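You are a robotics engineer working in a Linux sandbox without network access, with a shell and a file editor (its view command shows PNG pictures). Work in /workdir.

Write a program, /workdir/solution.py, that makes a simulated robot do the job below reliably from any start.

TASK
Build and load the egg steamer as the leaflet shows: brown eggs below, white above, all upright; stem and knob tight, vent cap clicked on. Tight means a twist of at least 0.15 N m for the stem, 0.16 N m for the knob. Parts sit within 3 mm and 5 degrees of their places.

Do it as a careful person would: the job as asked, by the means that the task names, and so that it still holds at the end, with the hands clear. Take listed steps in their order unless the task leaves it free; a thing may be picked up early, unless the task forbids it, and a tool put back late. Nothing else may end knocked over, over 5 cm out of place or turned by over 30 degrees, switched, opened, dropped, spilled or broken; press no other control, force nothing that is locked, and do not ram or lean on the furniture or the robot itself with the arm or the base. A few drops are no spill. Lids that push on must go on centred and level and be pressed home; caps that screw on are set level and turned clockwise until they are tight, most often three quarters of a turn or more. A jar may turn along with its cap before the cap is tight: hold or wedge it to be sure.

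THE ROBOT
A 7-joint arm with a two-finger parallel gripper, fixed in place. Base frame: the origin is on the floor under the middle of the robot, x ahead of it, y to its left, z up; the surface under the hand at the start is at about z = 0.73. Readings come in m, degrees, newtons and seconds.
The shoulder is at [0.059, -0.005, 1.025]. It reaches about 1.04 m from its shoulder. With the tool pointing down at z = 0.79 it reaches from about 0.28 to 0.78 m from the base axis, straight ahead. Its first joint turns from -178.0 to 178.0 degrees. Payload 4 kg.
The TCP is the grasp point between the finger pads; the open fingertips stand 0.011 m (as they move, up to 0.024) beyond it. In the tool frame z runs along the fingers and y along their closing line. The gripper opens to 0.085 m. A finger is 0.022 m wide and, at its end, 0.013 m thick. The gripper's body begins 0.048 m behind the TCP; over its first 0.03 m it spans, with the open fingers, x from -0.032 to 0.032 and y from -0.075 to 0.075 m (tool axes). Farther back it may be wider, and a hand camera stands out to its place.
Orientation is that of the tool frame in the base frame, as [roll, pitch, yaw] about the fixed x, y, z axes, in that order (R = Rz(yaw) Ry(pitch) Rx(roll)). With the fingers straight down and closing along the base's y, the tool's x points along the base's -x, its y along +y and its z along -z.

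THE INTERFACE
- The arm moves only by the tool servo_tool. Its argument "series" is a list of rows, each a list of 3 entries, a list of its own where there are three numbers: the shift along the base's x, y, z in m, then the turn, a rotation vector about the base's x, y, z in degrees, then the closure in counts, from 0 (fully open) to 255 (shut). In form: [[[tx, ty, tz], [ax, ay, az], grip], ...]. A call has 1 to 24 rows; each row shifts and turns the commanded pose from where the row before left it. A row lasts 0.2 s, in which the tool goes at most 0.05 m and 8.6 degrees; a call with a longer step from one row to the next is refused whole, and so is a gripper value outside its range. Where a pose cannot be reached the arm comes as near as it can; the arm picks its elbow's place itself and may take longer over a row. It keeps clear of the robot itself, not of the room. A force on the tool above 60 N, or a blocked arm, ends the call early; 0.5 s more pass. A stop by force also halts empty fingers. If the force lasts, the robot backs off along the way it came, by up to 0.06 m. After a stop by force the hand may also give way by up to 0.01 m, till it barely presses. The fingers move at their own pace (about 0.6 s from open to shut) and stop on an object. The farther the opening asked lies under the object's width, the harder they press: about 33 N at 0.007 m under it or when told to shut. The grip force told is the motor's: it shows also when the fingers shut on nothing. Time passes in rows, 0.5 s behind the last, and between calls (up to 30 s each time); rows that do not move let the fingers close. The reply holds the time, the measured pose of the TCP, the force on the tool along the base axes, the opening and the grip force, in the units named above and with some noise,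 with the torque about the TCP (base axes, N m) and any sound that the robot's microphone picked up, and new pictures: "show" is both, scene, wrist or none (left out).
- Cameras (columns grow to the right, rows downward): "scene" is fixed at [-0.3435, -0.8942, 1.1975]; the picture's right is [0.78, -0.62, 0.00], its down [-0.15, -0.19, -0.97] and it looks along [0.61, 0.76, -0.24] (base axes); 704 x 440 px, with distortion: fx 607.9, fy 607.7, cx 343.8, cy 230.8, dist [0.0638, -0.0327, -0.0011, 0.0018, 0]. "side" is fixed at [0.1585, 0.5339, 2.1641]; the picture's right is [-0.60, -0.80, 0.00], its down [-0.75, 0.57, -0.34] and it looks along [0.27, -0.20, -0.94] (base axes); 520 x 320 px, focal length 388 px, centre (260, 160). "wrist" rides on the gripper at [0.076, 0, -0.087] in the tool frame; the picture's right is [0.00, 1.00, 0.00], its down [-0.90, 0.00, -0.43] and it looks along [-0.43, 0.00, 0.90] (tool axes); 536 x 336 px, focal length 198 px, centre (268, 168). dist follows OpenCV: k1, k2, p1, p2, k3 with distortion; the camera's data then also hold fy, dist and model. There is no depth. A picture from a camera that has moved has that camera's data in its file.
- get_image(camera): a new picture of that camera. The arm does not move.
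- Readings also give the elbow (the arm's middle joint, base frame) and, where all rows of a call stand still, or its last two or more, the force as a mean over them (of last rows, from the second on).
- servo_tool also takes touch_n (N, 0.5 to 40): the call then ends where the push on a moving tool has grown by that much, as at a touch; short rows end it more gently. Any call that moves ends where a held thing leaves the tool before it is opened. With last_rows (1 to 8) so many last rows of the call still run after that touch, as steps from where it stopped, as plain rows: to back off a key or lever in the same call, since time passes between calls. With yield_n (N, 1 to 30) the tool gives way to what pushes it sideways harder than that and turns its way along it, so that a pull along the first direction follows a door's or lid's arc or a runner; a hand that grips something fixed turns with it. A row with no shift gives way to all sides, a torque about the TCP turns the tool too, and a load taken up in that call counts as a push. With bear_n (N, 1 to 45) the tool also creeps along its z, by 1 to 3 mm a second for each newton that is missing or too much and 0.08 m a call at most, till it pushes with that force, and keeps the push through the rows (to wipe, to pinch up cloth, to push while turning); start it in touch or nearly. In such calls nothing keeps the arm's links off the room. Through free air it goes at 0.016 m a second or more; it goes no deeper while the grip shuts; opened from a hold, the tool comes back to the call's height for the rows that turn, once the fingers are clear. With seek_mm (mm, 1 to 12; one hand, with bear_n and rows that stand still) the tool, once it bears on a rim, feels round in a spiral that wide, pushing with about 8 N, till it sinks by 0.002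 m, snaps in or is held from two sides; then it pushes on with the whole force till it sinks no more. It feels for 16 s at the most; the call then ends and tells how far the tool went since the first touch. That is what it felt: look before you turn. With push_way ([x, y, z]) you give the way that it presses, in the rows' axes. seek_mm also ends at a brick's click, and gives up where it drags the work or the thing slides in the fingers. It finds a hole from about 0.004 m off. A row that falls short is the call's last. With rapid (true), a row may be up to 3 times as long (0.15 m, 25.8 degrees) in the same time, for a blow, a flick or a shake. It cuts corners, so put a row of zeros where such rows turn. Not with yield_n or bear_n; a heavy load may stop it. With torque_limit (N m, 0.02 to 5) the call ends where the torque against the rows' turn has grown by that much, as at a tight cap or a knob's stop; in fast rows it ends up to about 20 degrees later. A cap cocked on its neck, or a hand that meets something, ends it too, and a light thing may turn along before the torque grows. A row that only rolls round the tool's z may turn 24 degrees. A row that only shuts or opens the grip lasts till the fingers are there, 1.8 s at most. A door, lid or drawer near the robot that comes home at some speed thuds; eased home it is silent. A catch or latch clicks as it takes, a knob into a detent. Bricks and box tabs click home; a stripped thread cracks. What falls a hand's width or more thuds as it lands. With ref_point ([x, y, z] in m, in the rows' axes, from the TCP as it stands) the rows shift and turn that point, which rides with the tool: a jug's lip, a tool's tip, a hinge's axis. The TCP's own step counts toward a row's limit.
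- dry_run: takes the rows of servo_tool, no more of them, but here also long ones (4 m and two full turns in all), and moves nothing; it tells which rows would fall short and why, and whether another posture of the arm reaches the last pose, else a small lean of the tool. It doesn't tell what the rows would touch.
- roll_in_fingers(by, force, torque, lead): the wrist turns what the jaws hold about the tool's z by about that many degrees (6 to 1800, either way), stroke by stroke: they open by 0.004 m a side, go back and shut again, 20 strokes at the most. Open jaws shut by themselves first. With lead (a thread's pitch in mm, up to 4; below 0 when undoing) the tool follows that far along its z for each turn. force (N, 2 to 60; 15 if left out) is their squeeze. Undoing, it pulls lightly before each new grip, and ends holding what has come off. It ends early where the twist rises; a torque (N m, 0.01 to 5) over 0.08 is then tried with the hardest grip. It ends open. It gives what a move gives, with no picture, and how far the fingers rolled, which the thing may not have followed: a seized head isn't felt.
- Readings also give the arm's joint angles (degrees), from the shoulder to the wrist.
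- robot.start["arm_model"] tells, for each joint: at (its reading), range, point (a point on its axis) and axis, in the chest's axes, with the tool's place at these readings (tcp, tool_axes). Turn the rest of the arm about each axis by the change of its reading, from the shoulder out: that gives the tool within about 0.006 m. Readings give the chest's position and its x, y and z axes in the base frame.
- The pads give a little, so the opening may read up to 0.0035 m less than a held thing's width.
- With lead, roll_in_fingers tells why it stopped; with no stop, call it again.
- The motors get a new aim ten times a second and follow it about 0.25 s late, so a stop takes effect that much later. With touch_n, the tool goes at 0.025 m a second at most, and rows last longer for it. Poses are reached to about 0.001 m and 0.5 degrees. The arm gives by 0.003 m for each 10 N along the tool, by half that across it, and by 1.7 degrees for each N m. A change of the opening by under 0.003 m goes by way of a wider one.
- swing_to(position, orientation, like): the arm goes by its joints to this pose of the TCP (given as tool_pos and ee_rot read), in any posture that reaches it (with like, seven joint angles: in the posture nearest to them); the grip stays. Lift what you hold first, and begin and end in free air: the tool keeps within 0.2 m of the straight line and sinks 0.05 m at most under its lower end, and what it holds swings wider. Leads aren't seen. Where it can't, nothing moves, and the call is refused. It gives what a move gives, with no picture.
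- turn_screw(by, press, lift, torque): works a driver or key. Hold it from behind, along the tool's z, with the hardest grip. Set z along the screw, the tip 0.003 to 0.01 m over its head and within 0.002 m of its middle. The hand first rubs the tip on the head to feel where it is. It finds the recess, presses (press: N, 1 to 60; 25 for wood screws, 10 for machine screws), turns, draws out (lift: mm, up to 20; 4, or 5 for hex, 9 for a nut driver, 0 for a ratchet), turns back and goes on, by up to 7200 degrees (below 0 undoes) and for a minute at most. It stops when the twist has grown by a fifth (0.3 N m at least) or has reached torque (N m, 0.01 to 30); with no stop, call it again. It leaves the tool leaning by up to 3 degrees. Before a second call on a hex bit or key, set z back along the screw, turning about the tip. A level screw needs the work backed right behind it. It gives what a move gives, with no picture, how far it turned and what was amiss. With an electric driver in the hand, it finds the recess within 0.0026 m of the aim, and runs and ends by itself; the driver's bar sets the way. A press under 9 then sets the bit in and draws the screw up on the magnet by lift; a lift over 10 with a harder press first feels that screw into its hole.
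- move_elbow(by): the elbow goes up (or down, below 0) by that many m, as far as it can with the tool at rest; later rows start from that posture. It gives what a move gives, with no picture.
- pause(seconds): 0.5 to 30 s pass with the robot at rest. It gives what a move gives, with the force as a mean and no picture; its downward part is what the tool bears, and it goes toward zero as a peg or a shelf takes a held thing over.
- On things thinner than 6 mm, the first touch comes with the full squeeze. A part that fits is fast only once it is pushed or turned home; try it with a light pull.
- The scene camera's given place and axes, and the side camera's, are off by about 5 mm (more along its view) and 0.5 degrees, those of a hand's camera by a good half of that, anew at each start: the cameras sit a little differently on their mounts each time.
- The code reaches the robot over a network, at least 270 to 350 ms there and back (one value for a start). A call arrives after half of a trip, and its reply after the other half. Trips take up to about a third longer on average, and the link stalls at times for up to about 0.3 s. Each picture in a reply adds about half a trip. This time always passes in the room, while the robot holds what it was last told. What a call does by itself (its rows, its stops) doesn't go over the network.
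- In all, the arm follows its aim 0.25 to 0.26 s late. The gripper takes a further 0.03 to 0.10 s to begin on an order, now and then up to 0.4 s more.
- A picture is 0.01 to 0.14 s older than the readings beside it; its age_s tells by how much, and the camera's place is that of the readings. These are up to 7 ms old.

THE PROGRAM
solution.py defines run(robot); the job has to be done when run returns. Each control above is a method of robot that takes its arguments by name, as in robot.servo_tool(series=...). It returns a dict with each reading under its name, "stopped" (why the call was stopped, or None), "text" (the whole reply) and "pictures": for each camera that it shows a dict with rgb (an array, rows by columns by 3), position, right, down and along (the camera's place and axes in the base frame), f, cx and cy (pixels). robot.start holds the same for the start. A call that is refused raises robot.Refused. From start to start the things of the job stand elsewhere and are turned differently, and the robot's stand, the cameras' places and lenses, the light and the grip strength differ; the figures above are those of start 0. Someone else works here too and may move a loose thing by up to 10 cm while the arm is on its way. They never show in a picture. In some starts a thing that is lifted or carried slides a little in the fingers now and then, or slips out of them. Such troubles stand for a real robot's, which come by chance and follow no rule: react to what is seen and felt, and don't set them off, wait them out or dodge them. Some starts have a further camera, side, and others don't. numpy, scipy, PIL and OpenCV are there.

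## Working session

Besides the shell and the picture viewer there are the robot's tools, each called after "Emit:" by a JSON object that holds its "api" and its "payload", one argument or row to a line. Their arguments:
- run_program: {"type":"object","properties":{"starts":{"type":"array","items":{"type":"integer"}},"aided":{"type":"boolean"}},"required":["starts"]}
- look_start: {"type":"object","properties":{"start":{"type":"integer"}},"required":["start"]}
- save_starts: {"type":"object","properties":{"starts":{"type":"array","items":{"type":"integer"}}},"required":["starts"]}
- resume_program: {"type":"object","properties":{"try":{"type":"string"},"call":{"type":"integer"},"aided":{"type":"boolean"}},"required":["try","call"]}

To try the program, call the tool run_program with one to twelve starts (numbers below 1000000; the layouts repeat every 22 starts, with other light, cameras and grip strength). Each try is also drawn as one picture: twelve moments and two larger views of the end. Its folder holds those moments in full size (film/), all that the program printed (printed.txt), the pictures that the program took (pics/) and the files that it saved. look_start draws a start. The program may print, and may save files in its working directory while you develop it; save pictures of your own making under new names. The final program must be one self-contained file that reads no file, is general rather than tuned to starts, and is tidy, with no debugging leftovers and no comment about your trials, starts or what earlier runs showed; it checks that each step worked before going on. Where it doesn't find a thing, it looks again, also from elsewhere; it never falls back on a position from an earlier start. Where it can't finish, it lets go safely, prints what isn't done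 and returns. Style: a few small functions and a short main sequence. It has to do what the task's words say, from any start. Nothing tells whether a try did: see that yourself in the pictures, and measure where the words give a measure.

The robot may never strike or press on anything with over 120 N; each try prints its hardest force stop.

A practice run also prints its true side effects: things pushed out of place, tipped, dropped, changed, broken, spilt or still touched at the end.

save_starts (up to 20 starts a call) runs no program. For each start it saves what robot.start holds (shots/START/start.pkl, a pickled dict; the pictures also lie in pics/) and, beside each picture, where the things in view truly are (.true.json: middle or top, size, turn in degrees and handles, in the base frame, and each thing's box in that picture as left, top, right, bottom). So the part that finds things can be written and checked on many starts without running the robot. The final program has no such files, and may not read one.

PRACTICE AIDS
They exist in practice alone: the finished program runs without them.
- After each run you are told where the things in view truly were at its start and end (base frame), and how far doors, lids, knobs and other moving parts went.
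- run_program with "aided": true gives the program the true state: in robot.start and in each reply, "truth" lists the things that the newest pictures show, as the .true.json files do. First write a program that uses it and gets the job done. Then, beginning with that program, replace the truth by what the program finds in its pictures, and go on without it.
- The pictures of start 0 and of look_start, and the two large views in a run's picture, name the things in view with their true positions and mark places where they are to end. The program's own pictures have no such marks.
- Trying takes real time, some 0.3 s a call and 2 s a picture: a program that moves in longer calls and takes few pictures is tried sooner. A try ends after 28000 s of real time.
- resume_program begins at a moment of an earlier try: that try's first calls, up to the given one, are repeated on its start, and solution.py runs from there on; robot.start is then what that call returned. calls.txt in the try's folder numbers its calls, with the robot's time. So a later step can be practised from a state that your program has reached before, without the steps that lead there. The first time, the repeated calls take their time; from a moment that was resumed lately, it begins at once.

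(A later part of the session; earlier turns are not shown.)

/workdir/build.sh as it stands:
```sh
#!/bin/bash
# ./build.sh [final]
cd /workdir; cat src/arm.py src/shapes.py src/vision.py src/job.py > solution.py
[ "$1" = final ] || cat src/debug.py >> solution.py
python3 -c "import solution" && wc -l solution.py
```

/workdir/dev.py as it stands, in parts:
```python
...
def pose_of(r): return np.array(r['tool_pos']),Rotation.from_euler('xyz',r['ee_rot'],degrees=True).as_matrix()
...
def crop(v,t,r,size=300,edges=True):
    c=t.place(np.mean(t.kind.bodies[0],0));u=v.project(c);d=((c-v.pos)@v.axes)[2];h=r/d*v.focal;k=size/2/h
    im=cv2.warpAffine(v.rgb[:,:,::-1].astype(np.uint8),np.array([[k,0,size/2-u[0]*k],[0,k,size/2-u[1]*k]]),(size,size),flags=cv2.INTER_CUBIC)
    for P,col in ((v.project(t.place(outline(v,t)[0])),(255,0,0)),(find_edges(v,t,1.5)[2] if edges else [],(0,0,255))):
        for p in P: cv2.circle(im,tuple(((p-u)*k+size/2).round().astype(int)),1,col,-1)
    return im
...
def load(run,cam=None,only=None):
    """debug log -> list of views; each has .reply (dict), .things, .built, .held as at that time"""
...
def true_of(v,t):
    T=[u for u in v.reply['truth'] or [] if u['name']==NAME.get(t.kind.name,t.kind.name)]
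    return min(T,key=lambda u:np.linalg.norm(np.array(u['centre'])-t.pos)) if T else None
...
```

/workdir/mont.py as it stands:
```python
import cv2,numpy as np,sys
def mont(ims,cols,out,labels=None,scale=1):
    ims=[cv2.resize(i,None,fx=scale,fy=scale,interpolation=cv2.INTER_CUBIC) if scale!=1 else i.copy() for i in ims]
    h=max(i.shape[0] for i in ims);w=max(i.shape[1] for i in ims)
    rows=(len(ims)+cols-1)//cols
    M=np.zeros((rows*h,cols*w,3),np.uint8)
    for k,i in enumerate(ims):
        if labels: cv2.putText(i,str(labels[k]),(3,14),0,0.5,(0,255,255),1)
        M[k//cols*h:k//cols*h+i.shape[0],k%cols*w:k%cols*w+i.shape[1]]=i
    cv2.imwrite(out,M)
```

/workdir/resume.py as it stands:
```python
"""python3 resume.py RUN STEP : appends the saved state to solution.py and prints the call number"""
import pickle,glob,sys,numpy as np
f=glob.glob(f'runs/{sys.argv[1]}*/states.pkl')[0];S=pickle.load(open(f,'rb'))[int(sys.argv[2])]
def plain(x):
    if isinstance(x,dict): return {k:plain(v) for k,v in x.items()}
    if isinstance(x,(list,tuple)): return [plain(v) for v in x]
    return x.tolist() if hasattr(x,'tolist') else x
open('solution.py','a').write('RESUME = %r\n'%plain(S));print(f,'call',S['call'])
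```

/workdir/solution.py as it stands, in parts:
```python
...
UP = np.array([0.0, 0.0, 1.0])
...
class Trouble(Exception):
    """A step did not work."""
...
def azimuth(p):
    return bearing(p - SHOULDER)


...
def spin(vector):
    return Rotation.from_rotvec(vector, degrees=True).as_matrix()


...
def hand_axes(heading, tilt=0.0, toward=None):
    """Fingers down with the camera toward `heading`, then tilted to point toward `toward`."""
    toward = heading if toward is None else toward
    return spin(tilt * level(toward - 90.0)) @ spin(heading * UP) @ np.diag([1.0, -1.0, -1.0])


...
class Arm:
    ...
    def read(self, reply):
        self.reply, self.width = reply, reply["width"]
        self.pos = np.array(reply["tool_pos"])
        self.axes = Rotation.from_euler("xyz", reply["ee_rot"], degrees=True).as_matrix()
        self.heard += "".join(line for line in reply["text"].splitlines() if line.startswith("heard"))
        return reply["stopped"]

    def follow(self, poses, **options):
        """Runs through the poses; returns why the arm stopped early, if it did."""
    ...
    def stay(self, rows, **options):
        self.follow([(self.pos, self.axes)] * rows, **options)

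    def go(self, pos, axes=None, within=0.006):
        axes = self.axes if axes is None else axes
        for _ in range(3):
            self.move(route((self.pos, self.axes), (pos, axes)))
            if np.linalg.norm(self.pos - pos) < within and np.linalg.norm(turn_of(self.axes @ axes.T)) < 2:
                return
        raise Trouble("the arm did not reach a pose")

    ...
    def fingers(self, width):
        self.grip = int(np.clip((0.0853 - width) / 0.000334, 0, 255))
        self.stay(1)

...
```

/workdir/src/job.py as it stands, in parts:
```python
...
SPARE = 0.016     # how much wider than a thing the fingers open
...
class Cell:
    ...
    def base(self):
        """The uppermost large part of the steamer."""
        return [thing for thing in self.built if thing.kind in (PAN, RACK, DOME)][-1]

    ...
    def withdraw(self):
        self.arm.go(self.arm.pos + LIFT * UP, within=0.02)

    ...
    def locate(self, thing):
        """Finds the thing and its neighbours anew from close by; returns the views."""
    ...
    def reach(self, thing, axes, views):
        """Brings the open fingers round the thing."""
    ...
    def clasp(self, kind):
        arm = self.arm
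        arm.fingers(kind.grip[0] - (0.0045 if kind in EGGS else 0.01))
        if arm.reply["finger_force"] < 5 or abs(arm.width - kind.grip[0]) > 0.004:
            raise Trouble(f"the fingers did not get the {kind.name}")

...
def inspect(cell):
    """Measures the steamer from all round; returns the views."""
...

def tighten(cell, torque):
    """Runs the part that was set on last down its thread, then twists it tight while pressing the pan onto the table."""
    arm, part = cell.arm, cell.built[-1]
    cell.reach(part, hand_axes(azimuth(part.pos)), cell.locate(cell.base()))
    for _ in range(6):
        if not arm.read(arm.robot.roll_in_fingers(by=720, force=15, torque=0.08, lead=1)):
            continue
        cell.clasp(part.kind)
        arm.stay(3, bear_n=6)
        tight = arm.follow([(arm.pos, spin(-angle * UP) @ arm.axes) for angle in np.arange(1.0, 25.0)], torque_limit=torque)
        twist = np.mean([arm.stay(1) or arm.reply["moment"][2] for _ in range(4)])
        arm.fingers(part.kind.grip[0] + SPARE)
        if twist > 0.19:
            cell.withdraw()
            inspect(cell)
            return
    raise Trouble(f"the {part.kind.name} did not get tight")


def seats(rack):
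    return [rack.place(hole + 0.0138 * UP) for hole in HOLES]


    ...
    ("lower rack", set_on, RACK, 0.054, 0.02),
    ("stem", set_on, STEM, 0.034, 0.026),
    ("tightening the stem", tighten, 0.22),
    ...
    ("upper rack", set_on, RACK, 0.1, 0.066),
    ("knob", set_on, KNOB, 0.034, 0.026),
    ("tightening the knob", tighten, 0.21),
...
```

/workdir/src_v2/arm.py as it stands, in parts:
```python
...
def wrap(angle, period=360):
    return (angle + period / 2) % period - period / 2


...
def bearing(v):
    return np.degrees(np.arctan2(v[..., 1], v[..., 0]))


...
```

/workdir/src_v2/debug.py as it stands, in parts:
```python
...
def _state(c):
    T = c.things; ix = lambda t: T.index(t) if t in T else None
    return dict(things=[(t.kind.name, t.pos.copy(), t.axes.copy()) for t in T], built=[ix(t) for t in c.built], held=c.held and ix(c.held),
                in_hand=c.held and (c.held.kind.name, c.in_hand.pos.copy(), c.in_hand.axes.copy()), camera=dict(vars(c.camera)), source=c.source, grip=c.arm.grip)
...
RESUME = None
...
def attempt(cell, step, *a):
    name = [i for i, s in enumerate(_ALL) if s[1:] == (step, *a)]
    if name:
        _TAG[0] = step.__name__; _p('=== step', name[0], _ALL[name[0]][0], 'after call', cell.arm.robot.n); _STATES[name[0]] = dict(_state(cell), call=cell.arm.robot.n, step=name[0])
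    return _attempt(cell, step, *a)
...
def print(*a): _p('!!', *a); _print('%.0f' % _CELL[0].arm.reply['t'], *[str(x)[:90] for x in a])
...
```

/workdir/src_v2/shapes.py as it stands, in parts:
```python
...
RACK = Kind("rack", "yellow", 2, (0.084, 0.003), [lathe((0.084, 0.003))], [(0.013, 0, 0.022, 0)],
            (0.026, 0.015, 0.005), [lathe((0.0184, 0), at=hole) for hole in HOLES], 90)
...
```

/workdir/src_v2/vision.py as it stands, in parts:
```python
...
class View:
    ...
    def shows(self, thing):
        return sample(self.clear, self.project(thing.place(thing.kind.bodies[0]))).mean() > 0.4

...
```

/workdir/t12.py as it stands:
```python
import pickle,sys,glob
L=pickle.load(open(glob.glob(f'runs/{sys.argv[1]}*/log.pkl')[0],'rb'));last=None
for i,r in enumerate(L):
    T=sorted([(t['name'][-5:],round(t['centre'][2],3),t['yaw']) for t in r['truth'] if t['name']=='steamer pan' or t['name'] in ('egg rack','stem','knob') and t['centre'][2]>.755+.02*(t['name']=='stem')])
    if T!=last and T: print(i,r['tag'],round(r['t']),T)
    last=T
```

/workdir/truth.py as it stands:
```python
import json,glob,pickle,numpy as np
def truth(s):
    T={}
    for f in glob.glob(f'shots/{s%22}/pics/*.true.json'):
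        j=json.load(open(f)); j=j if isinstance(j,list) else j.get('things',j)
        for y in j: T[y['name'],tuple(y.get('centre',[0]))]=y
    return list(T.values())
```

```bash
cd /workdir && cat > t13.py <<'EOF'
from dev import *
for run,ii in (('018',[19,20,21,55,56,57]),('019',[19,20,21])):
    V=load(run,only=ii)
    for i in ii:
        v=V[i];q,(u,)=fit([v.held],[v],[.002,.0005,.002,1,3,5],(),(12,8,5,3,2,1.5),frame=pose_of(v.reply['pose'])[1]);T=true_of(v,u)
        print(run,i,v.reply['pose']['t'],v.reply['pose']['width'],v.reply['pose']['finger_force'],'expected',round(bearing(v.held.axes[:,0]),1),'seen',round(bearing(u.axes[:,0]),1),'true',T['yaw'],'q',round(q,2),'hand yaw in rack',round(wrap(bearing(pose_of(v.reply['pose'])[1][:,1])-bearing(u.axes[:,0]),90),1))
V=load('019',only=[18,21]);ims=[]
for v,t in ((V[18],[t for t in V[18].things if t.kind is RACK][0]),(V[21],V[21].held)): ims.append(crop(v,t,.045,600,False))
mont(ims,2,'v/a.png')
EOF
python3 t13.py; grep -E '#(6[0-4]|7[3-9]|8[0-2]) ' runs/019_start22/trace.txt | cut -c1-150
```

```text
018 19 138.8 0.0253 25.2 expected 79.2 seen 79.4 true -101.0 q 0.74 hand yaw in rack 21.1
018 20 145.6 0.0253 25.1 expected 79.4 seen 79.5 true -100.0 q 0.79 hand yaw in rack 21.2
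018 21 155.2 0.0253 25.3 expected 178.7 seen 179.2 true -1.0 q 0.85 hand yaw in rack 21.2
018 55 629.9 0.0257 25.7 expected 55.5 seen 55.2 true 55.0 q 0.77 hand yaw in rack -44.4
018 56 636.7 0.0257 26.0 expected 55.5 seen 55.1 true 55.0 q 0.75 hand yaw in rack -44.3
018 57 645.8 0.0257 25.6 expected -0.5 seen -0.6 true -1.0 q 0.69 hand yaw in rack -42.7
019 19 147.2 0.0257 39.9 expected 99.2 seen 96.4 true -84.0 q 0.81 hand yaw in rack 4.5
019 20 154.0 0.0257 39.6 expected 99.3 seen 96.4 true -83.0 q 0.77 hand yaw in rack 4.6
019 21 163.7 0.0257 39.9 expected -1.8 seen -4.5 true 175.0 q 0.84 hand yaw in rack 4.4
 135.7      #60 st 1  [0.7205, 0.2371, 0.761] F [-0.1, -0.5, 0.6] Mz -0.03 w 0.0423 0.1 q [19, 63, -5, 56, 10, 52, -27] 
 136.8      #61 st 1  [0.7209, 0.2356, 0.7599] F [-0.6, 0.1, 0.2] Mz 0.02 w 0.0423 0.1 q [19, 63, -5, 56, 10, 52, -27] 
 137.9      #62 st 1  [0.7208, 0.2357, 0.761] F [0.0, -0.3, -0.2] Mz 0.03 w 0.0423 0.1 q [19, 63, -5, 56, 10, 52, -27] 
 139.0      #63 st 1  [0.7208, 0.2356, 0.7609] F [-1.2, -0.7, 0.7] Mz -0.01 w 0.0257 39.9 q [19, 63, -5, 56, 10, 52, -27] ['mean force: [-0.24, -0.06,
 140.3      #64 st 2  [0.721, 0.235, 0.822] F [-0.1, -0.9, -0.6] Mz 0.0 w 0.0257 40.4 q [18, 59, -7, 53, 11, 59, -26] 
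 161.9      #73 st 5  [0.5141, 0.0887, 0.8434] F [0.3, -0.6, -0.5] Mz -0.03 w 0.0257 39.9 q [27, 36, 14, 98, 2, 49, -106] 
 163.7      #75 st 1  [0.5128, 0.087, 0.8207] F [-0.3, -0.4, -0.5] Mz 0.0 w 0.0257 40.2 q [26, 38, 14, 100, 2, 45, -104] 
 165.4      #76 st 1  [0.5124, 0.0891, 0.8173] F [0.5, -0.6, 0.1] Mz 0.01 w 0.0257 39.5 q [26, 39, 14, 100, 2, 45, -104] 
 166.5      #77 st 1  [0.5135, 0.0882, 0.8183] F [0.2, -0.1, 0.1] Mz -0.02 w 0.0257 40.0 q [26, 39, 14, 100, 2, 45, -104] 
 167.8      #78 st 1  [0.5136, 0.0883, 0.8184] F [0.0, -0.3, -0.5] Mz 0.0 w 0.0257 39.9 q [26, 39, 14, 100, 2, 45, -104] 
 168.9      #79 st 1  [0.5132, 0.0873, 0.817] F [0.5, 0.6, -1.0] Mz -0.01 w 0.0257 39.6 q [26, 39, 14, 100, 2, 45, -104] 
 170.0      #80 st 22 {'touch_n': 4} [0.5131, 0.0873, 0.781] F [-0.5, 0.1, 0.0] Mz 0.02 w 0.0255 39.5 q [25, 42, 12, 101, 3, 40, -105] ['stopped in ro
 175.2      #81 st 1  [0.5131, 0.0873, 0.781] F [-0.1, 0.1, 0.3] Mz 0.02 w 0.0415 0.0 q [25, 42, 12, 101, 3, 40, -105] ['mean force: [-0.04, -0.08, 0.
 176.5      #82 st 2  [0.5121, 0.0886, 0.8423] F [0.1, 0.4, 0.4] Mz -0.02 w 0.0415 0.1 q [26, 36, 13, 99, 3, 48, -104] 
```

View /workdir/v/a.png

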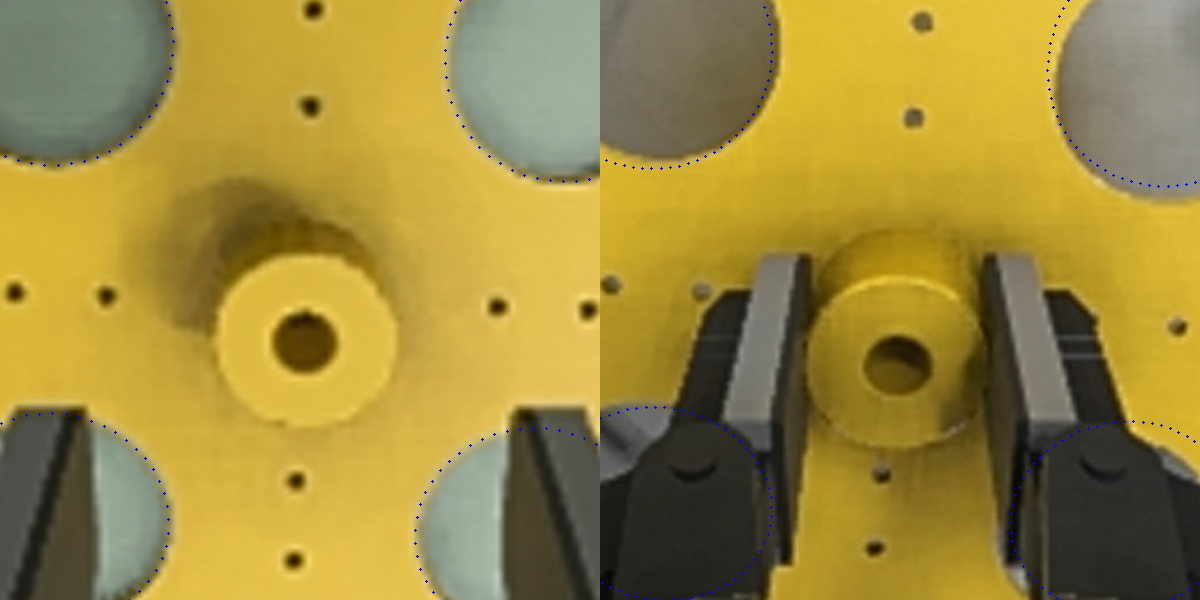

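```bash
cd /workdir && python3 - <<'EOF'
s=open('src/job.py').read()
a=s.index('def tighten(');b=s.index('def seats(')
s=s[:a]+'''def align(cell):
    """Turns the rack that was set on last until its holes lie toward the pan's handles as the leaflet shows."""
    arm, pan, rack = cell.arm, cell.built[0], cell.base()
    for allowed in (1.5, 1.5, 2.0, 2.5, 3.0):
        views = inspect(cell)
        if abs(wrap(bearing(pan.axes[:, 0]) - bearing(rack.axes[:, 0]), RACK.period)) < allowed:
            return
        cell.reach(rack, hand_axes(azimuth(rack.pos)), views)
        cell.clasp(RACK)
        turn = wrap(bearing(pan.axes[:, 0]) - bearing(rack.axes[:, 0]), RACK.period)
        arm.go(arm.pos, spin(turn * UP) @ arm.axes)
        rack.axes = spin(turn * UP) @ rack.axes
        arm.fingers(RACK.grip[0] + SPARE)
        cell.withdraw()
    raise Trouble("the rack does not stay in line with the pan")


def tighten(cell, torque):
    """Runs the part that was set on last down its thread, then twists it tight while pressing the pan onto the table."""
    arm, part = cell.arm, cell.built[-1]
    cell.reach(part, hand_axes(azimuth(part.pos)), cell.locate(cell.base()))
    for _ in range(6):
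        if arm.read(arm.robot.roll_in_fingers(by=720, force=15, torque=0.08, lead=1)):
            cell.clasp(part.kind)
            arm.stay(3, bear_n=9)
            stopped = arm.follow([(arm.pos, spin(-angle * UP) @ arm.axes) for angle in range(1, 25)], torque_limit=torque)
            arm.fingers(part.kind.grip[0] + SPARE)
            if stopped and "torque" in stopped:
                cell.withdraw()
                inspect(cell)
                return
    raise Trouble(f"the {part.kind.name} did not get tight")


'''+s[b:]
s=s.replace('''    ("stem", set_on''','''    ("lining up the lower rack", align),
    ("stem", set_on''').replace('''    ("knob", set_on''','''    ("lining up the upper rack", align),
    ("knob", set_on''')
open('src/job.py','w').write(s)
s=open('src/debug.py').read()
s=s.replace("name = [i for i, s in enumerate(_ALL) if s[1:] == (step, *a)]","name = [i for i, s in enumerate(_ALL) if s[1:] == (step, *a) and i not in _STATES and i >= (RESUME['step'] if RESUME else 0)]")
s=s.replace("dict(_state(cell), call=cell.arm.robot.n,","dict(_state(cell), call=cell.arm.robot.n + (RESUME['call'] if RESUME else 0),")
open('src/debug.py','w').write(s)
EOF
./build.sh; python3 resume.py 019 2; echo "RESUME['step']=2" >> solution.py
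```

```text
1052 solution.py
runs/019_start22/states.pkl call 82
```

Emit:
{"api": "resume_program", "payload": {
  "try": "019_start22",
  "call": 82,
  "aided": true
}}

```text
start 22: the program ran to its end; ended at 1672 s after 688 calls; force stops 0; side effects: none; picture: runs/021_start22/film.png
truly, at the start (base frame, m): steamer pan middle [0.513, 0.086, 0.757], turned -91.0 degrees; egg rack middle [0.704, 0.484, 0.741], turned 83.0 degrees; egg rack middle [0.723, 0.237, 0.741], turned -92.0 degrees; large egg middle [0.471, 0.464, 0.765], turned -90.0 degrees; large egg middle [0.471, 0.401, 0.765], turned -90.0 degrees; large egg middle [0.471, 0.338, 0.765], turned -90.0 degrees; large egg middle [0.471, 0.275, 0.765], turned -90.0 degrees; large egg middle [0.493, 0.522, 0.758], turned -179.0 degrees; large egg middle [0.535, 0.401, 0.765], turned -90.0 degrees; large egg middle [0.409, 0.496, 0.758], turned 82.0 degrees; large egg middle [0.535, 0.275, 0.765], turned -90.0 degrees; steamer dome middle [0.693, -0.197, 0.81], turned -113.0 degrees; stem middle [0.446, -0.108, 0.769], turned -54.0 degrees; knob middle [0.652, 0.037, 0.74], turned -69.0 degrees; vent cap middle [0.527, -0.177, 0.737], turned 175.0 degrees; egg holder middle [0.503, 0.37, 0.74], turned -90.0 degrees
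truly, at the end (base frame, m): steamer pan middle [0.515, 0.086, 0.757], turned -97.0 degrees; egg rack middle [0.515, 0.085, 0.828], turned -11.0 degrees; egg rack middle [0.515, 0.085, 0.761], turned 172.0 degrees; large egg middle [0.471, 0.052, 0.767], turned -132.0 degrees; large egg middle [0.482, 0.128, 0.767], turned 161.0 degrees; large egg middle [0.547, 0.042, 0.768], turned 154.0 degrees; large egg middle [0.558, 0.117, 0.767], turned -87.0 degrees; large egg middle [0.546, 0.04, 0.835], turned 16.0 degrees; large egg middle [0.471, 0.055, 0.834], turned -21.0 degrees; large egg middle [0.48, 0.129, 0.835], turned 88.0 degrees; large egg middle [0.56, 0.116, 0.834], turned -90.0 degrees; steamer dome middle [0.729, 0.392, 0.806], turned 36.0 degrees; stem middle [0.515, 0.086, 0.811], turned 17.0 degrees; knob middle [0.515, 0.086, 0.849], turned 0.0 degrees; vent cap middle [0.527, -0.177, 0.737], turned 175.0 degrees; blue dishcloth middle [0.636, -0.419, 0.753]
1476 the arm was stopped (stopped in row 24: the held thing left the tool; the commanded pose i
1540 not found: dome; trying again
1604 not found: dome; trying again
1668 not found: dome; giving up
1672 Not done: dome, vent cap, pressing the vent cap home
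wall 2172
```

View /workdir/runs/021_start22/film.png

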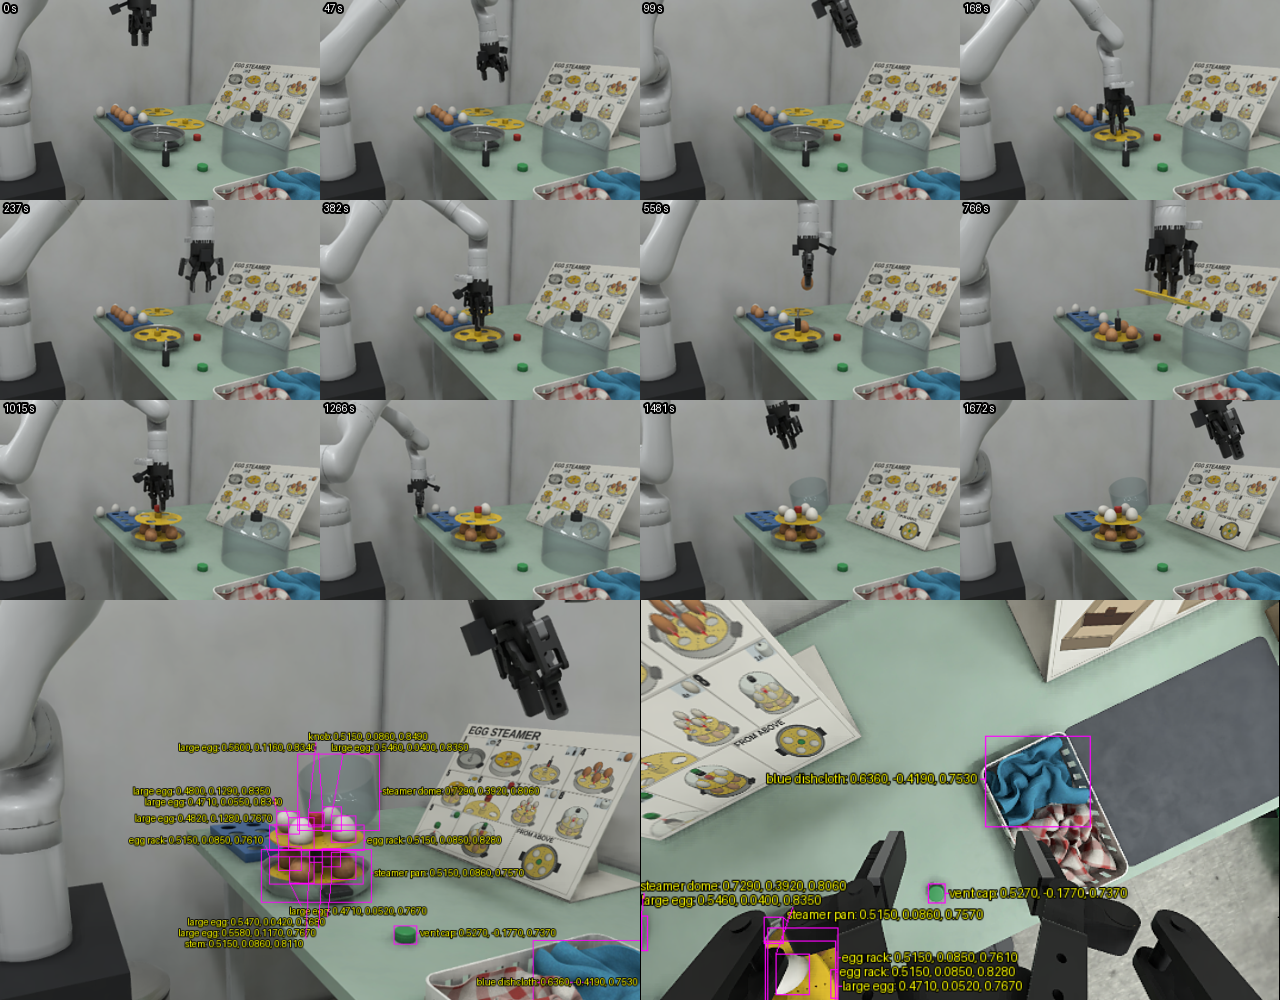

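```bash
cd /workdir; awk '/step 11/{f=1} f' runs/021_start22/trace.txt | cut -c1-210 | head -32; python3 t12.py 021 | cut -c1-150
```

```text
1438.5 === step 11 dome after call 528
1438.5 > locate dome
1438.5      #529 st 19  [0.6659, -0.1003, 0.9912] F [-0.7, 0.1, 0.2] Mz 0.0 w 0.0585 0.1 q [2, 47, 31, 48, -22, 89, 3] 
1445.5      #530 st 1  [0.6664, -0.1018, 0.9907] F [0.4, -0.7, -0.4] Mz 0.0 w 0.0585 0.1 q [2, 47, 31, 48, -22, 89, 3] 
1446.7    pic 106 locate
1446.7      #532 st 7  [0.615, -0.2607, 0.9915] F [0.6, -1.0, -0.1] Mz 0.02 w 0.0585 0.1 q [-14, 47, 31, 49, -22, 89, 19] 
1449.6      #533 st 1  [0.6182, -0.2595, 0.991] F [0.7, 0.1, 0.1] Mz 0.03 w 0.0585 0.1 q [-13, 47, 31, 49, -22, 88, 19] 
1450.7    pic 107 locate
1450.7   fit update 2v 1t q 0.91 dome [ 0.6937 -0.1975  0.7302] tilt 0.0@0 yaw 0.0 TRUE [0.693, -0.197, 0.81] yaw -113.0 tilt 0
1450.7   grasp heading -3 tilt 20
1450.7 > reach dome
1450.7      #535 st 1  [0.618, -0.2595, 0.9908] F [0.0, 0.5, 0.1] Mz 0.03 w 0.0476 0.0 q [-13, 47, 31, 49, -22, 88, 19] ['mean force: [-0.06, 0.18, -0.26]']
1453.6      #536 st 7  [0.6888, -0.1943, 0.9501] F [1.2, -0.6, -1.0] Mz 0.01 w 0.0476 0.0 q [0, 40, 32, 74, -27, 53, 15] 
1455.9      #537 st 1  [0.6882, -0.1967, 0.9504] F [0.0, -0.9, 0.7] Mz -0.01 w 0.0476 0.0 q [0, 40, 32, 74, -27, 52, 15] 
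1456.9    pic 108 reach
1456.9   fit confirm 3v 1t q 0.92 dome [ 0.6937 -0.1974  0.7303] tilt 0.0@0 yaw 0.0 TRUE [0.693, -0.197, 0.81] yaw -113.0 tilt 0
1456.9   fit confirm 1v 1t q 0.94 dome [ 0.6935 -0.1974  0.7303] tilt 0.0@0 yaw 0.0 TRUE [0.693, -0.197, 0.81] yaw -113.0 tilt 0
1456.9      #539 st 15 {'touch_n': 5} [0.6878, -0.1947, 0.8927] F [-0.4, 0.0, 0.2] Mz 0.0 w 0.0476 0.0 q [-1, 43, 29, 79, -29, 44, 18] 
1461.5      #540 st 1  [0.6881, -0.1949, 0.8899] F [0.9, 0.3, -0.3] Mz -0.02 w 0.0476 0.1 q [-1, 44, 29, 80, -29, 43, 18] 
1462.6      #541 st 1  [0.6882, -0.1962, 0.8898] F [0.6, 0.1, -0.7] Mz 0.01 w 0.0476 0.1 q [-1, 44, 29, 79, -29, 43, 18] 
1463.7      #542 st 1  [0.6882, -0.1961, 0.8902] F [0.1, -0.2, -0.3] Mz -0.01 w 0.0476 0.1 q [-1, 44, 29, 79, -29, 43, 18] 
1464.8      #543 st 1  [0.6882, -0.1961, 0.8901] F [0.1, 0.0, -0.4] Mz -0.01 w 0.0476 0.0 q [-1, 44, 29, 79, -29, 43, 18] 
1465.9      #544 st 1  [0.6883, -0.195, 0.8914] F [0.0, 0.2, -0.2] Mz 0.04 w 0.0476 0.0 q [-1, 44, 29, 79, -29, 43, 18] 
1467.0      #545 st 1  [0.6884, -0.1953, 0.8905] F [0.5, -0.4, 0.9] Mz 0.01 w 0.0476 0.1 q [-1, 44, 29, 79, -29, 43, 18] 
1468.0      #546 st 1  [0.6884, -0.1953, 0.8905] F [0.7, 0.9, -0.7] Mz -0.01 w 0.0316 40.5 q [-1, 44, 29, 79, -29, 43, 18] ['mean force: [-0.02, -0.13, 0.2]']
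1469.5      #547 st 2  [0.6877, -0.1946, 0.9506] F [-0.1, -0.1, -3.4] Mz 0.03 w 0.0316 40.6 q [1, 40, 33, 74, -28, 52, 16] 
1470.8 > locate rack
1470.8      #548 st 24  [0.524, 0.2982, 1.0978] F [-2.4, 3.7, 0.3] Mz 0.02 w 0.0218 0.1 q [46, 31, 26, 57, -13, 90, -21] ['heard: thud', 'stopped in row 24: the held thing left the tool']
1476.4 !! the arm was stopped (stopped in row 24: the held thing left the tool; the commanded pose is now the measured one); trying again
1476.4 > recover
1476.4      #549 st 1  [0.5258, 0.2946, 1.0978] F [-0.3, 0.9, 0.5] Mz 0.0 w 0.0315 0.0 q [46, 31, 26, 57, -13, 89, -21] ['mean force: [-0.07, -0.01, -0.11]']
1477.8 > hunt
0 inspect 176 [(' rack', 0.761, 176.0), ('r pan', 0.757, -91.0)]
5 inspect 219 [(' rack', 0.761, 179.0), ('r pan', 0.757, -91.0)]
12 locate 271 [(' rack', 0.761, 179.0), ('r pan', 0.757, -91.0), ('stem', 0.984, -44.0)]
14 set_on 284 [(' rack', 0.761, 179.0), ('r pan', 0.757, -91.0), ('stem', 0.853, 34.0)]
15 locate 317 [(' rack', 0.761, 176.0), ('r pan', 0.757, -94.0), ('stem', 0.815, 34.0)]
18 inspect 437 [(' rack', 0.761, 176.0), ('r pan', 0.757, -94.0), ('stem', 0.811, 22.0)]
53 locate 760 [(' rack', 0.761, 176.0), (' rack', 0.949, 55.0), ('r pan', 0.757, -94.0), ('stem', 0.811, 22.0)]
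54 locate 766 [(' rack', 0.761, 176.0), (' rack', 0.949, 54.0), ('r pan', 0.757, -94.0), ('stem', 0.811, 22.0)]
55 set_on 774 [(' rack', 0.761, 176.0), (' rack', 0.89, -4.0), ('r pan', 0.757, -94.0), ('stem', 0.811, 22.0)]
56 inspect 807 [(' rack', 0.761, 175.0), (' rack', 0.828, -7.0), ('r pan', 0.757, -94.0), ('stem', 0.811, 22.0)]
61 inspect 848 [(' rack', 0.761, 175.0), (' rack', 0.828, -5.0), ('r pan', 0.757, -94.0), ('stem', 0.811, 22.0)]
68 locate 902 [(' rack', 0.761, 175.0), (' rack', 0.828, -5.0), ('knob', 0.952, -58.0), ('r pan', 0.757, -94.0), ('stem', 0.811, 22.0)]
69 locate 906 [(' rack', 0.761, 175.0), (' rack', 0.828, -5.0), ('knob', 0.951, -58.0), ('r pan', 0.757, -94.0), ('stem', 0.811, 22.0)]
70 set_on 913 [(' rack', 0.761, 175.0), (' rack', 0.828, -5.0), ('knob', 0.894, 15.0), ('r pan', 0.757, -94.0), ('stem', 0.811, 22.0)]
71 locate 948 [(' rack', 0.761, 172.0), (' rack', 0.828, -8.0), ('knob', 0.857, 14.0), ('r pan', 0.757, -97.0), ('stem', 0.811, 19.0)]
74 inspect 1157 [(' rack', 0.761, 172.0), (' rack', 0.828, -10.0), ('knob', 0.849, 1.0), ('r pan', 0.757, -97.0), ('stem', 0.811, 18.0)]
109 hunt 1482 [(' rack', 0.761, 172.0), (' rack', 0.828, -11.0), ('knob', 0.849, 0.0), ('r pan', 0.757, -97.0), ('stem', 0.811, 17.0)]
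```

```bash
cd /workdir && sed 's/ q \[[^]]*\]//' runs/021_start22/trace.txt | grep -E 'step|held|check_hold|seek|roll_in|torque|inspect|neighbour|!!|search' | sed 's/mean force: \[[^]]*\]//' | cut -c1-200 | awk '$1<1438'
```

```text
 170.6 === step 2 lining up the lower rack after call 0
 170.6 > inspect
 175.7    pic 0 inspect
 180.4    pic 1 inspect
 189.0    pic 2 inspect
 193.9    pic 3 inspect
 193.9   fit inspect 4v 1t q 0.53 pan [0.5145 0.0858 0.7299] tilt 0.0@0 yaw 88.7 TRUE [0.513, 0.086, 0.757] yaw -91.0 tilt 0
 193.9   fit inspect 4v 1t q 0.81 rack [0.5145 0.0858 0.7499] tilt 0.0@0 yaw -3.7 TRUE [0.513, 0.086, 0.761] yaw 176.0 tilt 0
 213.6 > inspect
 219.2    pic 5 inspect
 224.3    pic 6 inspect
 232.9    pic 7 inspect
 237.7    pic 8 inspect
 237.7   fit inspect 4v 1t q 0.52 pan [0.5142 0.0853 0.7299] tilt 0.0@0 yaw 88.6 TRUE [0.513, 0.086, 0.757] yaw -91.0 tilt 0
 237.7   fit inspect 4v 1t q 0.79 rack [0.5142 0.0853 0.7499] tilt 0.0@0 yaw -1.4 TRUE [0.513, 0.085, 0.761] yaw 179.0 tilt 0
 237.7 === step 3 stem after call 37
 283.5   held check_hold stem [0.5142 0.0862 0.8127] tilt 0.2@89 yaw 88.8
 283.5   fit check_hold 1v 1t q 0.72 stem [0.5147 0.0853 0.8136] tilt 0.5@-38 yaw 88.8 TRUE [0.514, 0.085, 0.853] yaw 34.0 tilt 0
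 288.4      #65 st 2 {'bear_n': 8, 'seek_mm': 4, 'push_way': [0, 0, -1]} [0.513, 0.0872, 0.8159] F [-1.6, -3.1, 8.0] Mz -0.01 w 0.0222 37.0 ['', 'the tool went since the first touch: [-0.0005, -0.001,
 308.2   held release stem [0.5139 0.084  0.7764] tilt 0.3@160 yaw 88.2
 310.8 === step 4 tightening the stem after call 68
 334.1      #82 roll_in_fingers 0 {'by': 720, 'force': 15, 'torque': 0.08, 'lead': 1} [0.5128, 0.0841, 0.8133] F [0.0, 0.3, -0.1] Mz -0.01 w 0.0324 0.0 ['', 'fingers rolled: 720.0', 'strokes: 5']
 381.9      #83 roll_in_fingers 0 {'by': 720, 'force': 15, 'torque': 0.08, 'lead': 1} [0.5136, 0.0839, 0.8125] F [0.5, -0.1, 0.6] Mz -0.01 w 0.0324 0.2 ['', 'fingers rolled: 352.0', 'strokes: 4', 'sto
 422.9      #86 st 24 {'torque_limit': 0.22} [0.5135, 0.0839, 0.8126] F [-0.2, -0.5, 0.6] Mz -0.12 w 0.0224 34.8 ['stopped in row 12: the torque grew by the amount asked']
 431.4 > inspect
 437.1    pic 18 inspect
 441.9    pic 19 inspect
 450.5    pic 20 inspect
 455.3    pic 21 inspect
 455.3   fit inspect 4v 1t q 0.55 pan [0.5144 0.0833 0.7299] tilt 0.0@0 yaw 86.3 TRUE [0.513, 0.084, 0.757] yaw -94.0 tilt 0
 455.3   fit inspect 4v 1t q 0.77 rack [0.5144 0.0833 0.7499] tilt 0.0@0 yaw -4.3 TRUE [0.513, 0.083, 0.761] yaw 176.0 tilt 0
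 455.3 === step 5 brown eggs after call 101
 497.1   held check_hold brown egg [0.5542 0.1196 0.8271] tilt 0.1@-82 yaw -0.0
 497.1   fit check_hold 1v 1t q 0.81 brown egg [0.5548 0.1195 0.8266] tilt 0.4@-73 yaw -0.0 TRUE [0.554, 0.12, 0.829] yaw -88.0 tilt 1
 508.8   held release brown egg [0.5548 0.1181 0.7663] tilt 0.4@-60 yaw 0.1
 559.9   held check_hold brown egg [0.5492 0.0434 0.8271] tilt 0.3@40 yaw -105.2
 559.9   fit check_hold 1v 1t q 0.87 brown egg [0.5493 0.0432 0.8263] tilt 0.8@33 yaw -105.2 TRUE [0.549, 0.044, 0.828] yaw 155.0 tilt 1
 569.6   held release brown egg [0.5487 0.042  0.7663] tilt 0.2@-148 yaw -105.0
 622.3   held check_hold brown egg [0.4771 0.125  0.8254] tilt 0.3@180 yaw -105.1
 622.3   fit check_hold 1v 1t q 0.94 brown egg [0.477  0.1255 0.8243] tilt 0.6@-37 yaw -105.1 TRUE [0.477, 0.125, 0.826] yaw 164.0 tilt 1
 631.0   held release brown egg [0.4782 0.1241 0.7653] tilt 0.2@-69 yaw -105.0
 681.0   held check_hold brown egg [0.4751 0.0481 0.8259] tilt 0.1@67 yaw -30.0
 681.0   fit check_hold 1v 1t q 0.85 brown egg [0.4759 0.0475 0.825 ] tilt 1.4@35 yaw -30.0 TRUE [0.475, 0.048, 0.828] yaw -125.0 tilt 2
 689.6   held release brown egg [0.4731 0.0472 0.7659] tilt 0.2@-37 yaw -29.9
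 692.2 > inspect
 700.7    pic 46 inspect
 705.5    pic 47 inspect
 714.1    pic 48 inspect
 718.9    pic 49 inspect
 718.9   fit inspect 4v 1t q 0.56 pan [0.5144 0.0836 0.7297] tilt 0.0@0 yaw 86.3 TRUE [0.513, 0.084, 0.757] yaw -94.0 tilt 0
 718.9   fit inspect 4v 1t q 0.78 rack [0.5144 0.0836 0.7497] tilt 0.0@0 yaw -4.8 TRUE [0.513, 0.083, 0.761] yaw 176.0 tilt 0
 718.9 === step 6 upper rack after call 242
 773.8   held check_hold rack [0.5146 0.0839 0.8793] tilt 0.1@-3 yaw -4.0
 773.8   fit check_hold 1v 1t q 0.66 rack [0.5137 0.0839 0.8795] tilt 0.2@-109 yaw -4.2 TRUE [0.514, 0.084, 0.89] yaw -4.0 tilt 0
 779.5      #276 st 2 {'bear_n': 8, 'seek_mm': 4, 'push_way': [0, 0, -1]} [0.5107, 0.0876, 0.848] F [-0.5, 5.3, 6.8] Mz 0.01 w 0.0253 41.4 ['', 'the tool went since the first touch: [0.0004, -0.0003, 
 800.6   held release rack [0.5148 0.0831 0.8172] tilt 0.6@-156 yaw -3.6
 803.1 === step 7 lining up the upper rack after call 279
 803.1 > inspect
 806.7    pic 56 inspect
 811.0    pic 57 inspect
 818.4    pic 58 inspect
 823.0    pic 59 inspect
 823.0   fit inspect 4v 1t q 0.49 pan [0.5156 0.0838 0.7313] tilt 0.0@0 yaw 85.3 TRUE [0.514, 0.085, 0.757] yaw -94.0 tilt 0
 823.0   fit inspect 4v 1t q 0.61 rack [0.5156 0.0838 0.8173] tilt 0.0@0 yaw -7.1 TRUE [0.515, 0.084, 0.828] yaw -7.0 tilt 0
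 842.7 > inspect
 847.8    pic 61 inspect
 855.2    pic 62 inspect
 862.6    pic 63 inspect
 867.1    pic 64 inspect
 867.1   fit inspect 4v 1t q 0.52 pan [0.5156 0.0837 0.7312] tilt 0.0@0 yaw 85.4 TRUE [0.514, 0.084, 0.757] yaw -94.0 tilt 0
 867.1   fit inspect 4v 1t q 0.61 rack [0.5156 0.0837 0.8172] tilt 0.0@0 yaw -4.8 TRUE [0.515, 0.084, 0.828] yaw -5.0 tilt 0
 867.1 === step 8 knob after call 314
 913.3   held check_hold knob [0.5158 0.0834 0.8812] tilt 0.1@85 yaw 85.6
 913.3   fit check_hold 1v 1t q 0.91 knob [0.5161 0.0825 0.8832] tilt 0.4@59 yaw 85.6 TRUE [0.516, 0.083, 0.894] yaw 15.0 tilt 0
 921.1      #346 st 2 {'bear_n': 8, 'seek_mm': 4, 'push_way': [0, 0, -1]} [0.5148, 0.0868, 0.8726] F [-1.0, 0.7, 9.2] Mz 0.02 w 0.0277 34.7 ['', 'the tool went since the first touch: [-0.0003, 0.0016,
 940.3   held release knob [0.5152 0.0861 0.846 ] tilt 0.2@-122 yaw 85.3
 942.8 === step 9 tightening the knob after call 349
 965.9      #364 roll_in_fingers 0 {'by': 720, 'force': 15, 'torque': 0.08, 'lead': 1} [0.5146, 0.0851, 0.8693] F [0.0, 0.7, 0.4] Mz -0.02 w 0.0411 0.1 ['', 'fingers rolled: 720.0', 'strokes: 5']
1015.2      #365 roll_in_fingers 0 {'by': 720, 'force': 15, 'torque': 0.08, 'lead': 1} [0.5153, 0.0851, 0.8679] F [-0.2, 0.4, 0.3] Mz -0.04 w 0.0411 0.0 ['', 'fingers rolled: 720.0', 'strokes: 5']
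1072.9      #366 roll_in_fingers 0 {'by': 720, 'force': 15, 'torque': 0.08, 'lead': 1} [0.5148, 0.0851, 0.8673] F [-0.7, -0.1, 1.0] Mz -0.03 w 0.0407 0.1 ['', 'fingers rolled: 682.0', 'strokes: 6', 's
1142.8      #369 st 24 {'torque_limit': 0.21} [0.5147, 0.085, 0.8673] F [-0.9, -0.4, -0.2] Mz -0.1 w 0.0279 38.8 ['stopped in row 14: the torque grew by the amount asked']
1151.8 > inspect
1156.9    pic 74 inspect
1161.2    pic 75 inspect
1168.6    pic 76 inspect
1173.1    pic 77 inspect
1173.1   fit inspect 4v 1t q 0.54 pan [0.5159 0.0848 0.7311] tilt 0.0@0 yaw 82.1 TRUE [0.515, 0.086, 0.757] yaw -97.0 tilt 0
1173.1   fit inspect 4v 1t q 0.60 rack [0.5159 0.0848 0.8171] tilt 0.0@0 yaw -9.7 TRUE [0.515, 0.085, 0.828] yaw -10.0 tilt 0
1173.1 === step 10 white eggs after call 383
1215.8   held check_hold white egg [0.56   0.1147 0.8929] tilt 0.2@-48 yaw -0.2
1215.8   fit check_hold 1v 1t q 0.18 white egg [0.5601 0.1148 0.8924] tilt 0.2@-32 yaw -0.3 TRUE [0.56, 0.115, 0.894] yaw -92.0 tilt 1
1228.9   held release white egg [0.5597 0.1164 0.8335] tilt 0.2@65 yaw -0.3
1276.5   held check_hold white egg [0.4835 0.1291 0.8935] tilt 0.1@-79 yaw -0.1
1276.5   fit check_hold 1v 1t q 0.50 white egg [0.483  0.1289 0.8929] tilt 1.0@-26 yaw -0.1 TRUE [0.482, 0.129, 0.894] yaw 81.0 tilt 1
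1291.9   held release white egg [0.485  0.1289 0.8341] tilt 0.1@-121 yaw -0.1
1343.4   held check_hold white egg [0.4711 0.0546 0.894 ] tilt 0.2@-9 yaw 75.2
1343.4   fit check_hold 1v 1t q 0.12 white egg [0.4694 0.0544 0.8999] tilt 2.9@-153 yaw 75.3 TRUE [0.471, 0.054, 0.895] yaw -13.0 tilt 1
1352.6   held release white egg [0.4718 0.0543 0.8341] tilt 0.3@-141 yaw 75.2
1407.5   held check_hold white egg [0.5465 0.0411 0.893 ] tilt 0.1@56 yaw -165.1
1407.5   fit check_hold 1v 1t q 0.93 white egg [0.5473 0.0406 0.8927] tilt 0.6@110 yaw -165.2 TRUE [0.547, 0.041, 0.895] yaw 15.0 tilt 1
1416.0   held release white egg [0.5474 0.0408 0.8333] tilt 0.4@162 yaw -165.2
1418.8 > inspect
1422.3    pic 102 inspect
1426.8    pic 103 inspect
1434.1    pic 104 inspect
```

```bash
cd /workdir && grep -E '#(6[3-6]|27[4-7]|34[4-7]) ' runs/021_start22/trace.txt | sed 's/ q \[[^]]*\]//' | cut -c1-330; sed 's/ q \[[^]]*\]//' runs/021_start22/trace.txt | grep -E 'load_eggs' | cut -c1-200; cat > t14.py <<'EOF'
from dev import *
import pickle
L=pickle.load(open('runs/021_start22/log.pkl','rb'));ii=[i for i,r in enumerate(L) if r['tag']=='seat_egg'][4:];del L
V=load('021',only=ii);ims=[]
for i in ii: ims.append(crop(V[i],V[i].held,.05,400))
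for i in ii:
    v=V[i];v.rgb=v.rgb*.5+127*v.colours['white'][...,None]*[1,0,0];ims.append(crop(v,v.held,.05,400,False))
mont(ims,4,'v/a.png')
EOF
python3 t14.py
```

```text
 285.5      #63 st 1  [0.5137, 0.0887, 0.8273] F [-1.1, -1.1, 0.1] Mz 0.0 w 0.0222 35.9 
 286.5      #64 st 9 {'touch_n': 4} [0.5132, 0.0881, 0.8236] F [-0.7, 0.1, 1.1] Mz -0.01 w 0.0222 36.7 ['stopped in row 5: TOUCH']
 288.4      #65 st 2 {'bear_n': 8, 'seek_mm': 4, 'push_way': [0, 0, -1]} [0.513, 0.0872, 0.8159] F [-1.6, -3.1, 8.0] Mz -0.01 w 0.0222 37.0 ['mean force: [-0.27, 0.14, 7.22]', 'the tool went since the first touch: [-0.0005, -0.001, -0.0005]']
 306.7      #66 st 4 {'touch_n': 4} [0.513, 0.0872, 0.816] F [1.5, -2.7, 0.2] Mz -0.03 w 0.0222 37.4 ['stopped in row 3: TOUCH']
 776.6      #274 st 1  [0.5106, 0.0882, 0.8835] F [-0.2, -0.3, -0.8] Mz 0.0 w 0.0253 34.4 
 777.7      #275 st 22 {'touch_n': 4} [0.5104, 0.0878, 0.8791] F [-0.4, 1.6, 0.4] Mz 0.04 w 0.0253 34.0 ['stopped in row 5: TOUCH']
 779.5      #276 st 2 {'bear_n': 8, 'seek_mm': 4, 'push_way': [0, 0, -1]} [0.5107, 0.0876, 0.848] F [-0.5, 5.3, 6.8] Mz 0.01 w 0.0253 41.4 ['mean force: [-1.01, 0.45, 6.38]', 'the tool went since the first touch: [0.0004, -0.0003, -0.0003]']
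 799.2      #277 st 4 {'touch_n': 4} [0.5109, 0.0878, 0.848] F [0.1, 0.8, 0.0] Mz 0.01 w 0.0253 41.1 ['stopped in row 2: TOUCH']
 918.0      #344 st 1  [0.5155, 0.0841, 0.8801] F [-0.6, 0.8, 0.1] Mz 0.02 w 0.0277 34.2 
 919.0      #345 st 9 {'touch_n': 4} [0.5151, 0.0848, 0.875] F [-0.9, 0.5, 0.4] Mz -0.03 w 0.0277 34.4 ['stopped in row 6: TOUCH']
 921.1      #346 st 2 {'bear_n': 8, 'seek_mm': 4, 'push_way': [0, 0, -1]} [0.5148, 0.0868, 0.8726] F [-1.0, 0.7, 9.2] Mz 0.02 w 0.0277 34.7 ['mean force: [-0.34, -0.71, 7.7]', 'the tool went since the first touch: [-0.0003, 0.0016, -0.0003]']
 938.8      #347 st 5 {'touch_n': 4} [0.5148, 0.0868, 0.8726] F [-0.6, 0.6, 0.6] Mz -0.05 w 0.0277 34.0 ['stopped in row 3: TOUCH']
 718.9   fit load_eggs 4v 1t q 0.65 brown egg [0.5552 0.1181 0.7661] tilt 0.8@69 yaw 0.0 TRUE [0.554, 0.118, 0.768] yaw -87.0 tilt 1
 718.9   fit load_eggs 4v 1t q 0.65 brown egg [0.5493 0.0422 0.7666] tilt 2.6@57 yaw -104.3 TRUE [0.549, 0.042, 0.768] yaw 155.0 tilt 0
 718.9   fit load_eggs 4v 1t q 0.70 brown egg [0.4787 0.1239 0.7659] tilt 2.3@11 yaw -103.4 TRUE [0.478, 0.124, 0.767] yaw 164.0 tilt 1
 718.9   fit load_eggs 4v 1t q 0.76 brown egg [0.4732 0.0476 0.766 ] tilt 1.9@51 yaw -26.6 TRUE [0.472, 0.048, 0.768] yaw -125.0 tilt 1
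1438.5   fit load_eggs 4v 1t q 0.83 white egg [0.5601 0.1164 0.8331] tilt 1.9@-104 yaw 0.9 TRUE [0.559, 0.116, 0.835] yaw -91.0 tilt 0
1438.5   fit load_eggs 4v 1t q 0.78 white egg [0.485  0.1291 0.8337] tilt 1.4@-38 yaw 3.0 TRUE [0.484, 0.129, 0.835] yaw 81.0 tilt 1
1438.5   fit load_eggs 4v 1t q 0.70 white egg [0.472  0.0538 0.8336] tilt 0.8@-48 yaw 76.4 TRUE [0.471, 0.054, 0.835] yaw -13.0 tilt 0
1438.5   fit load_eggs 4v 1t q 0.77 white egg [0.5474 0.0409 0.8337] tilt 0.1@-130 yaw -166.4 TRUE [0.547, 0.041, 0.835] yaw 15.0 tilt 1
```

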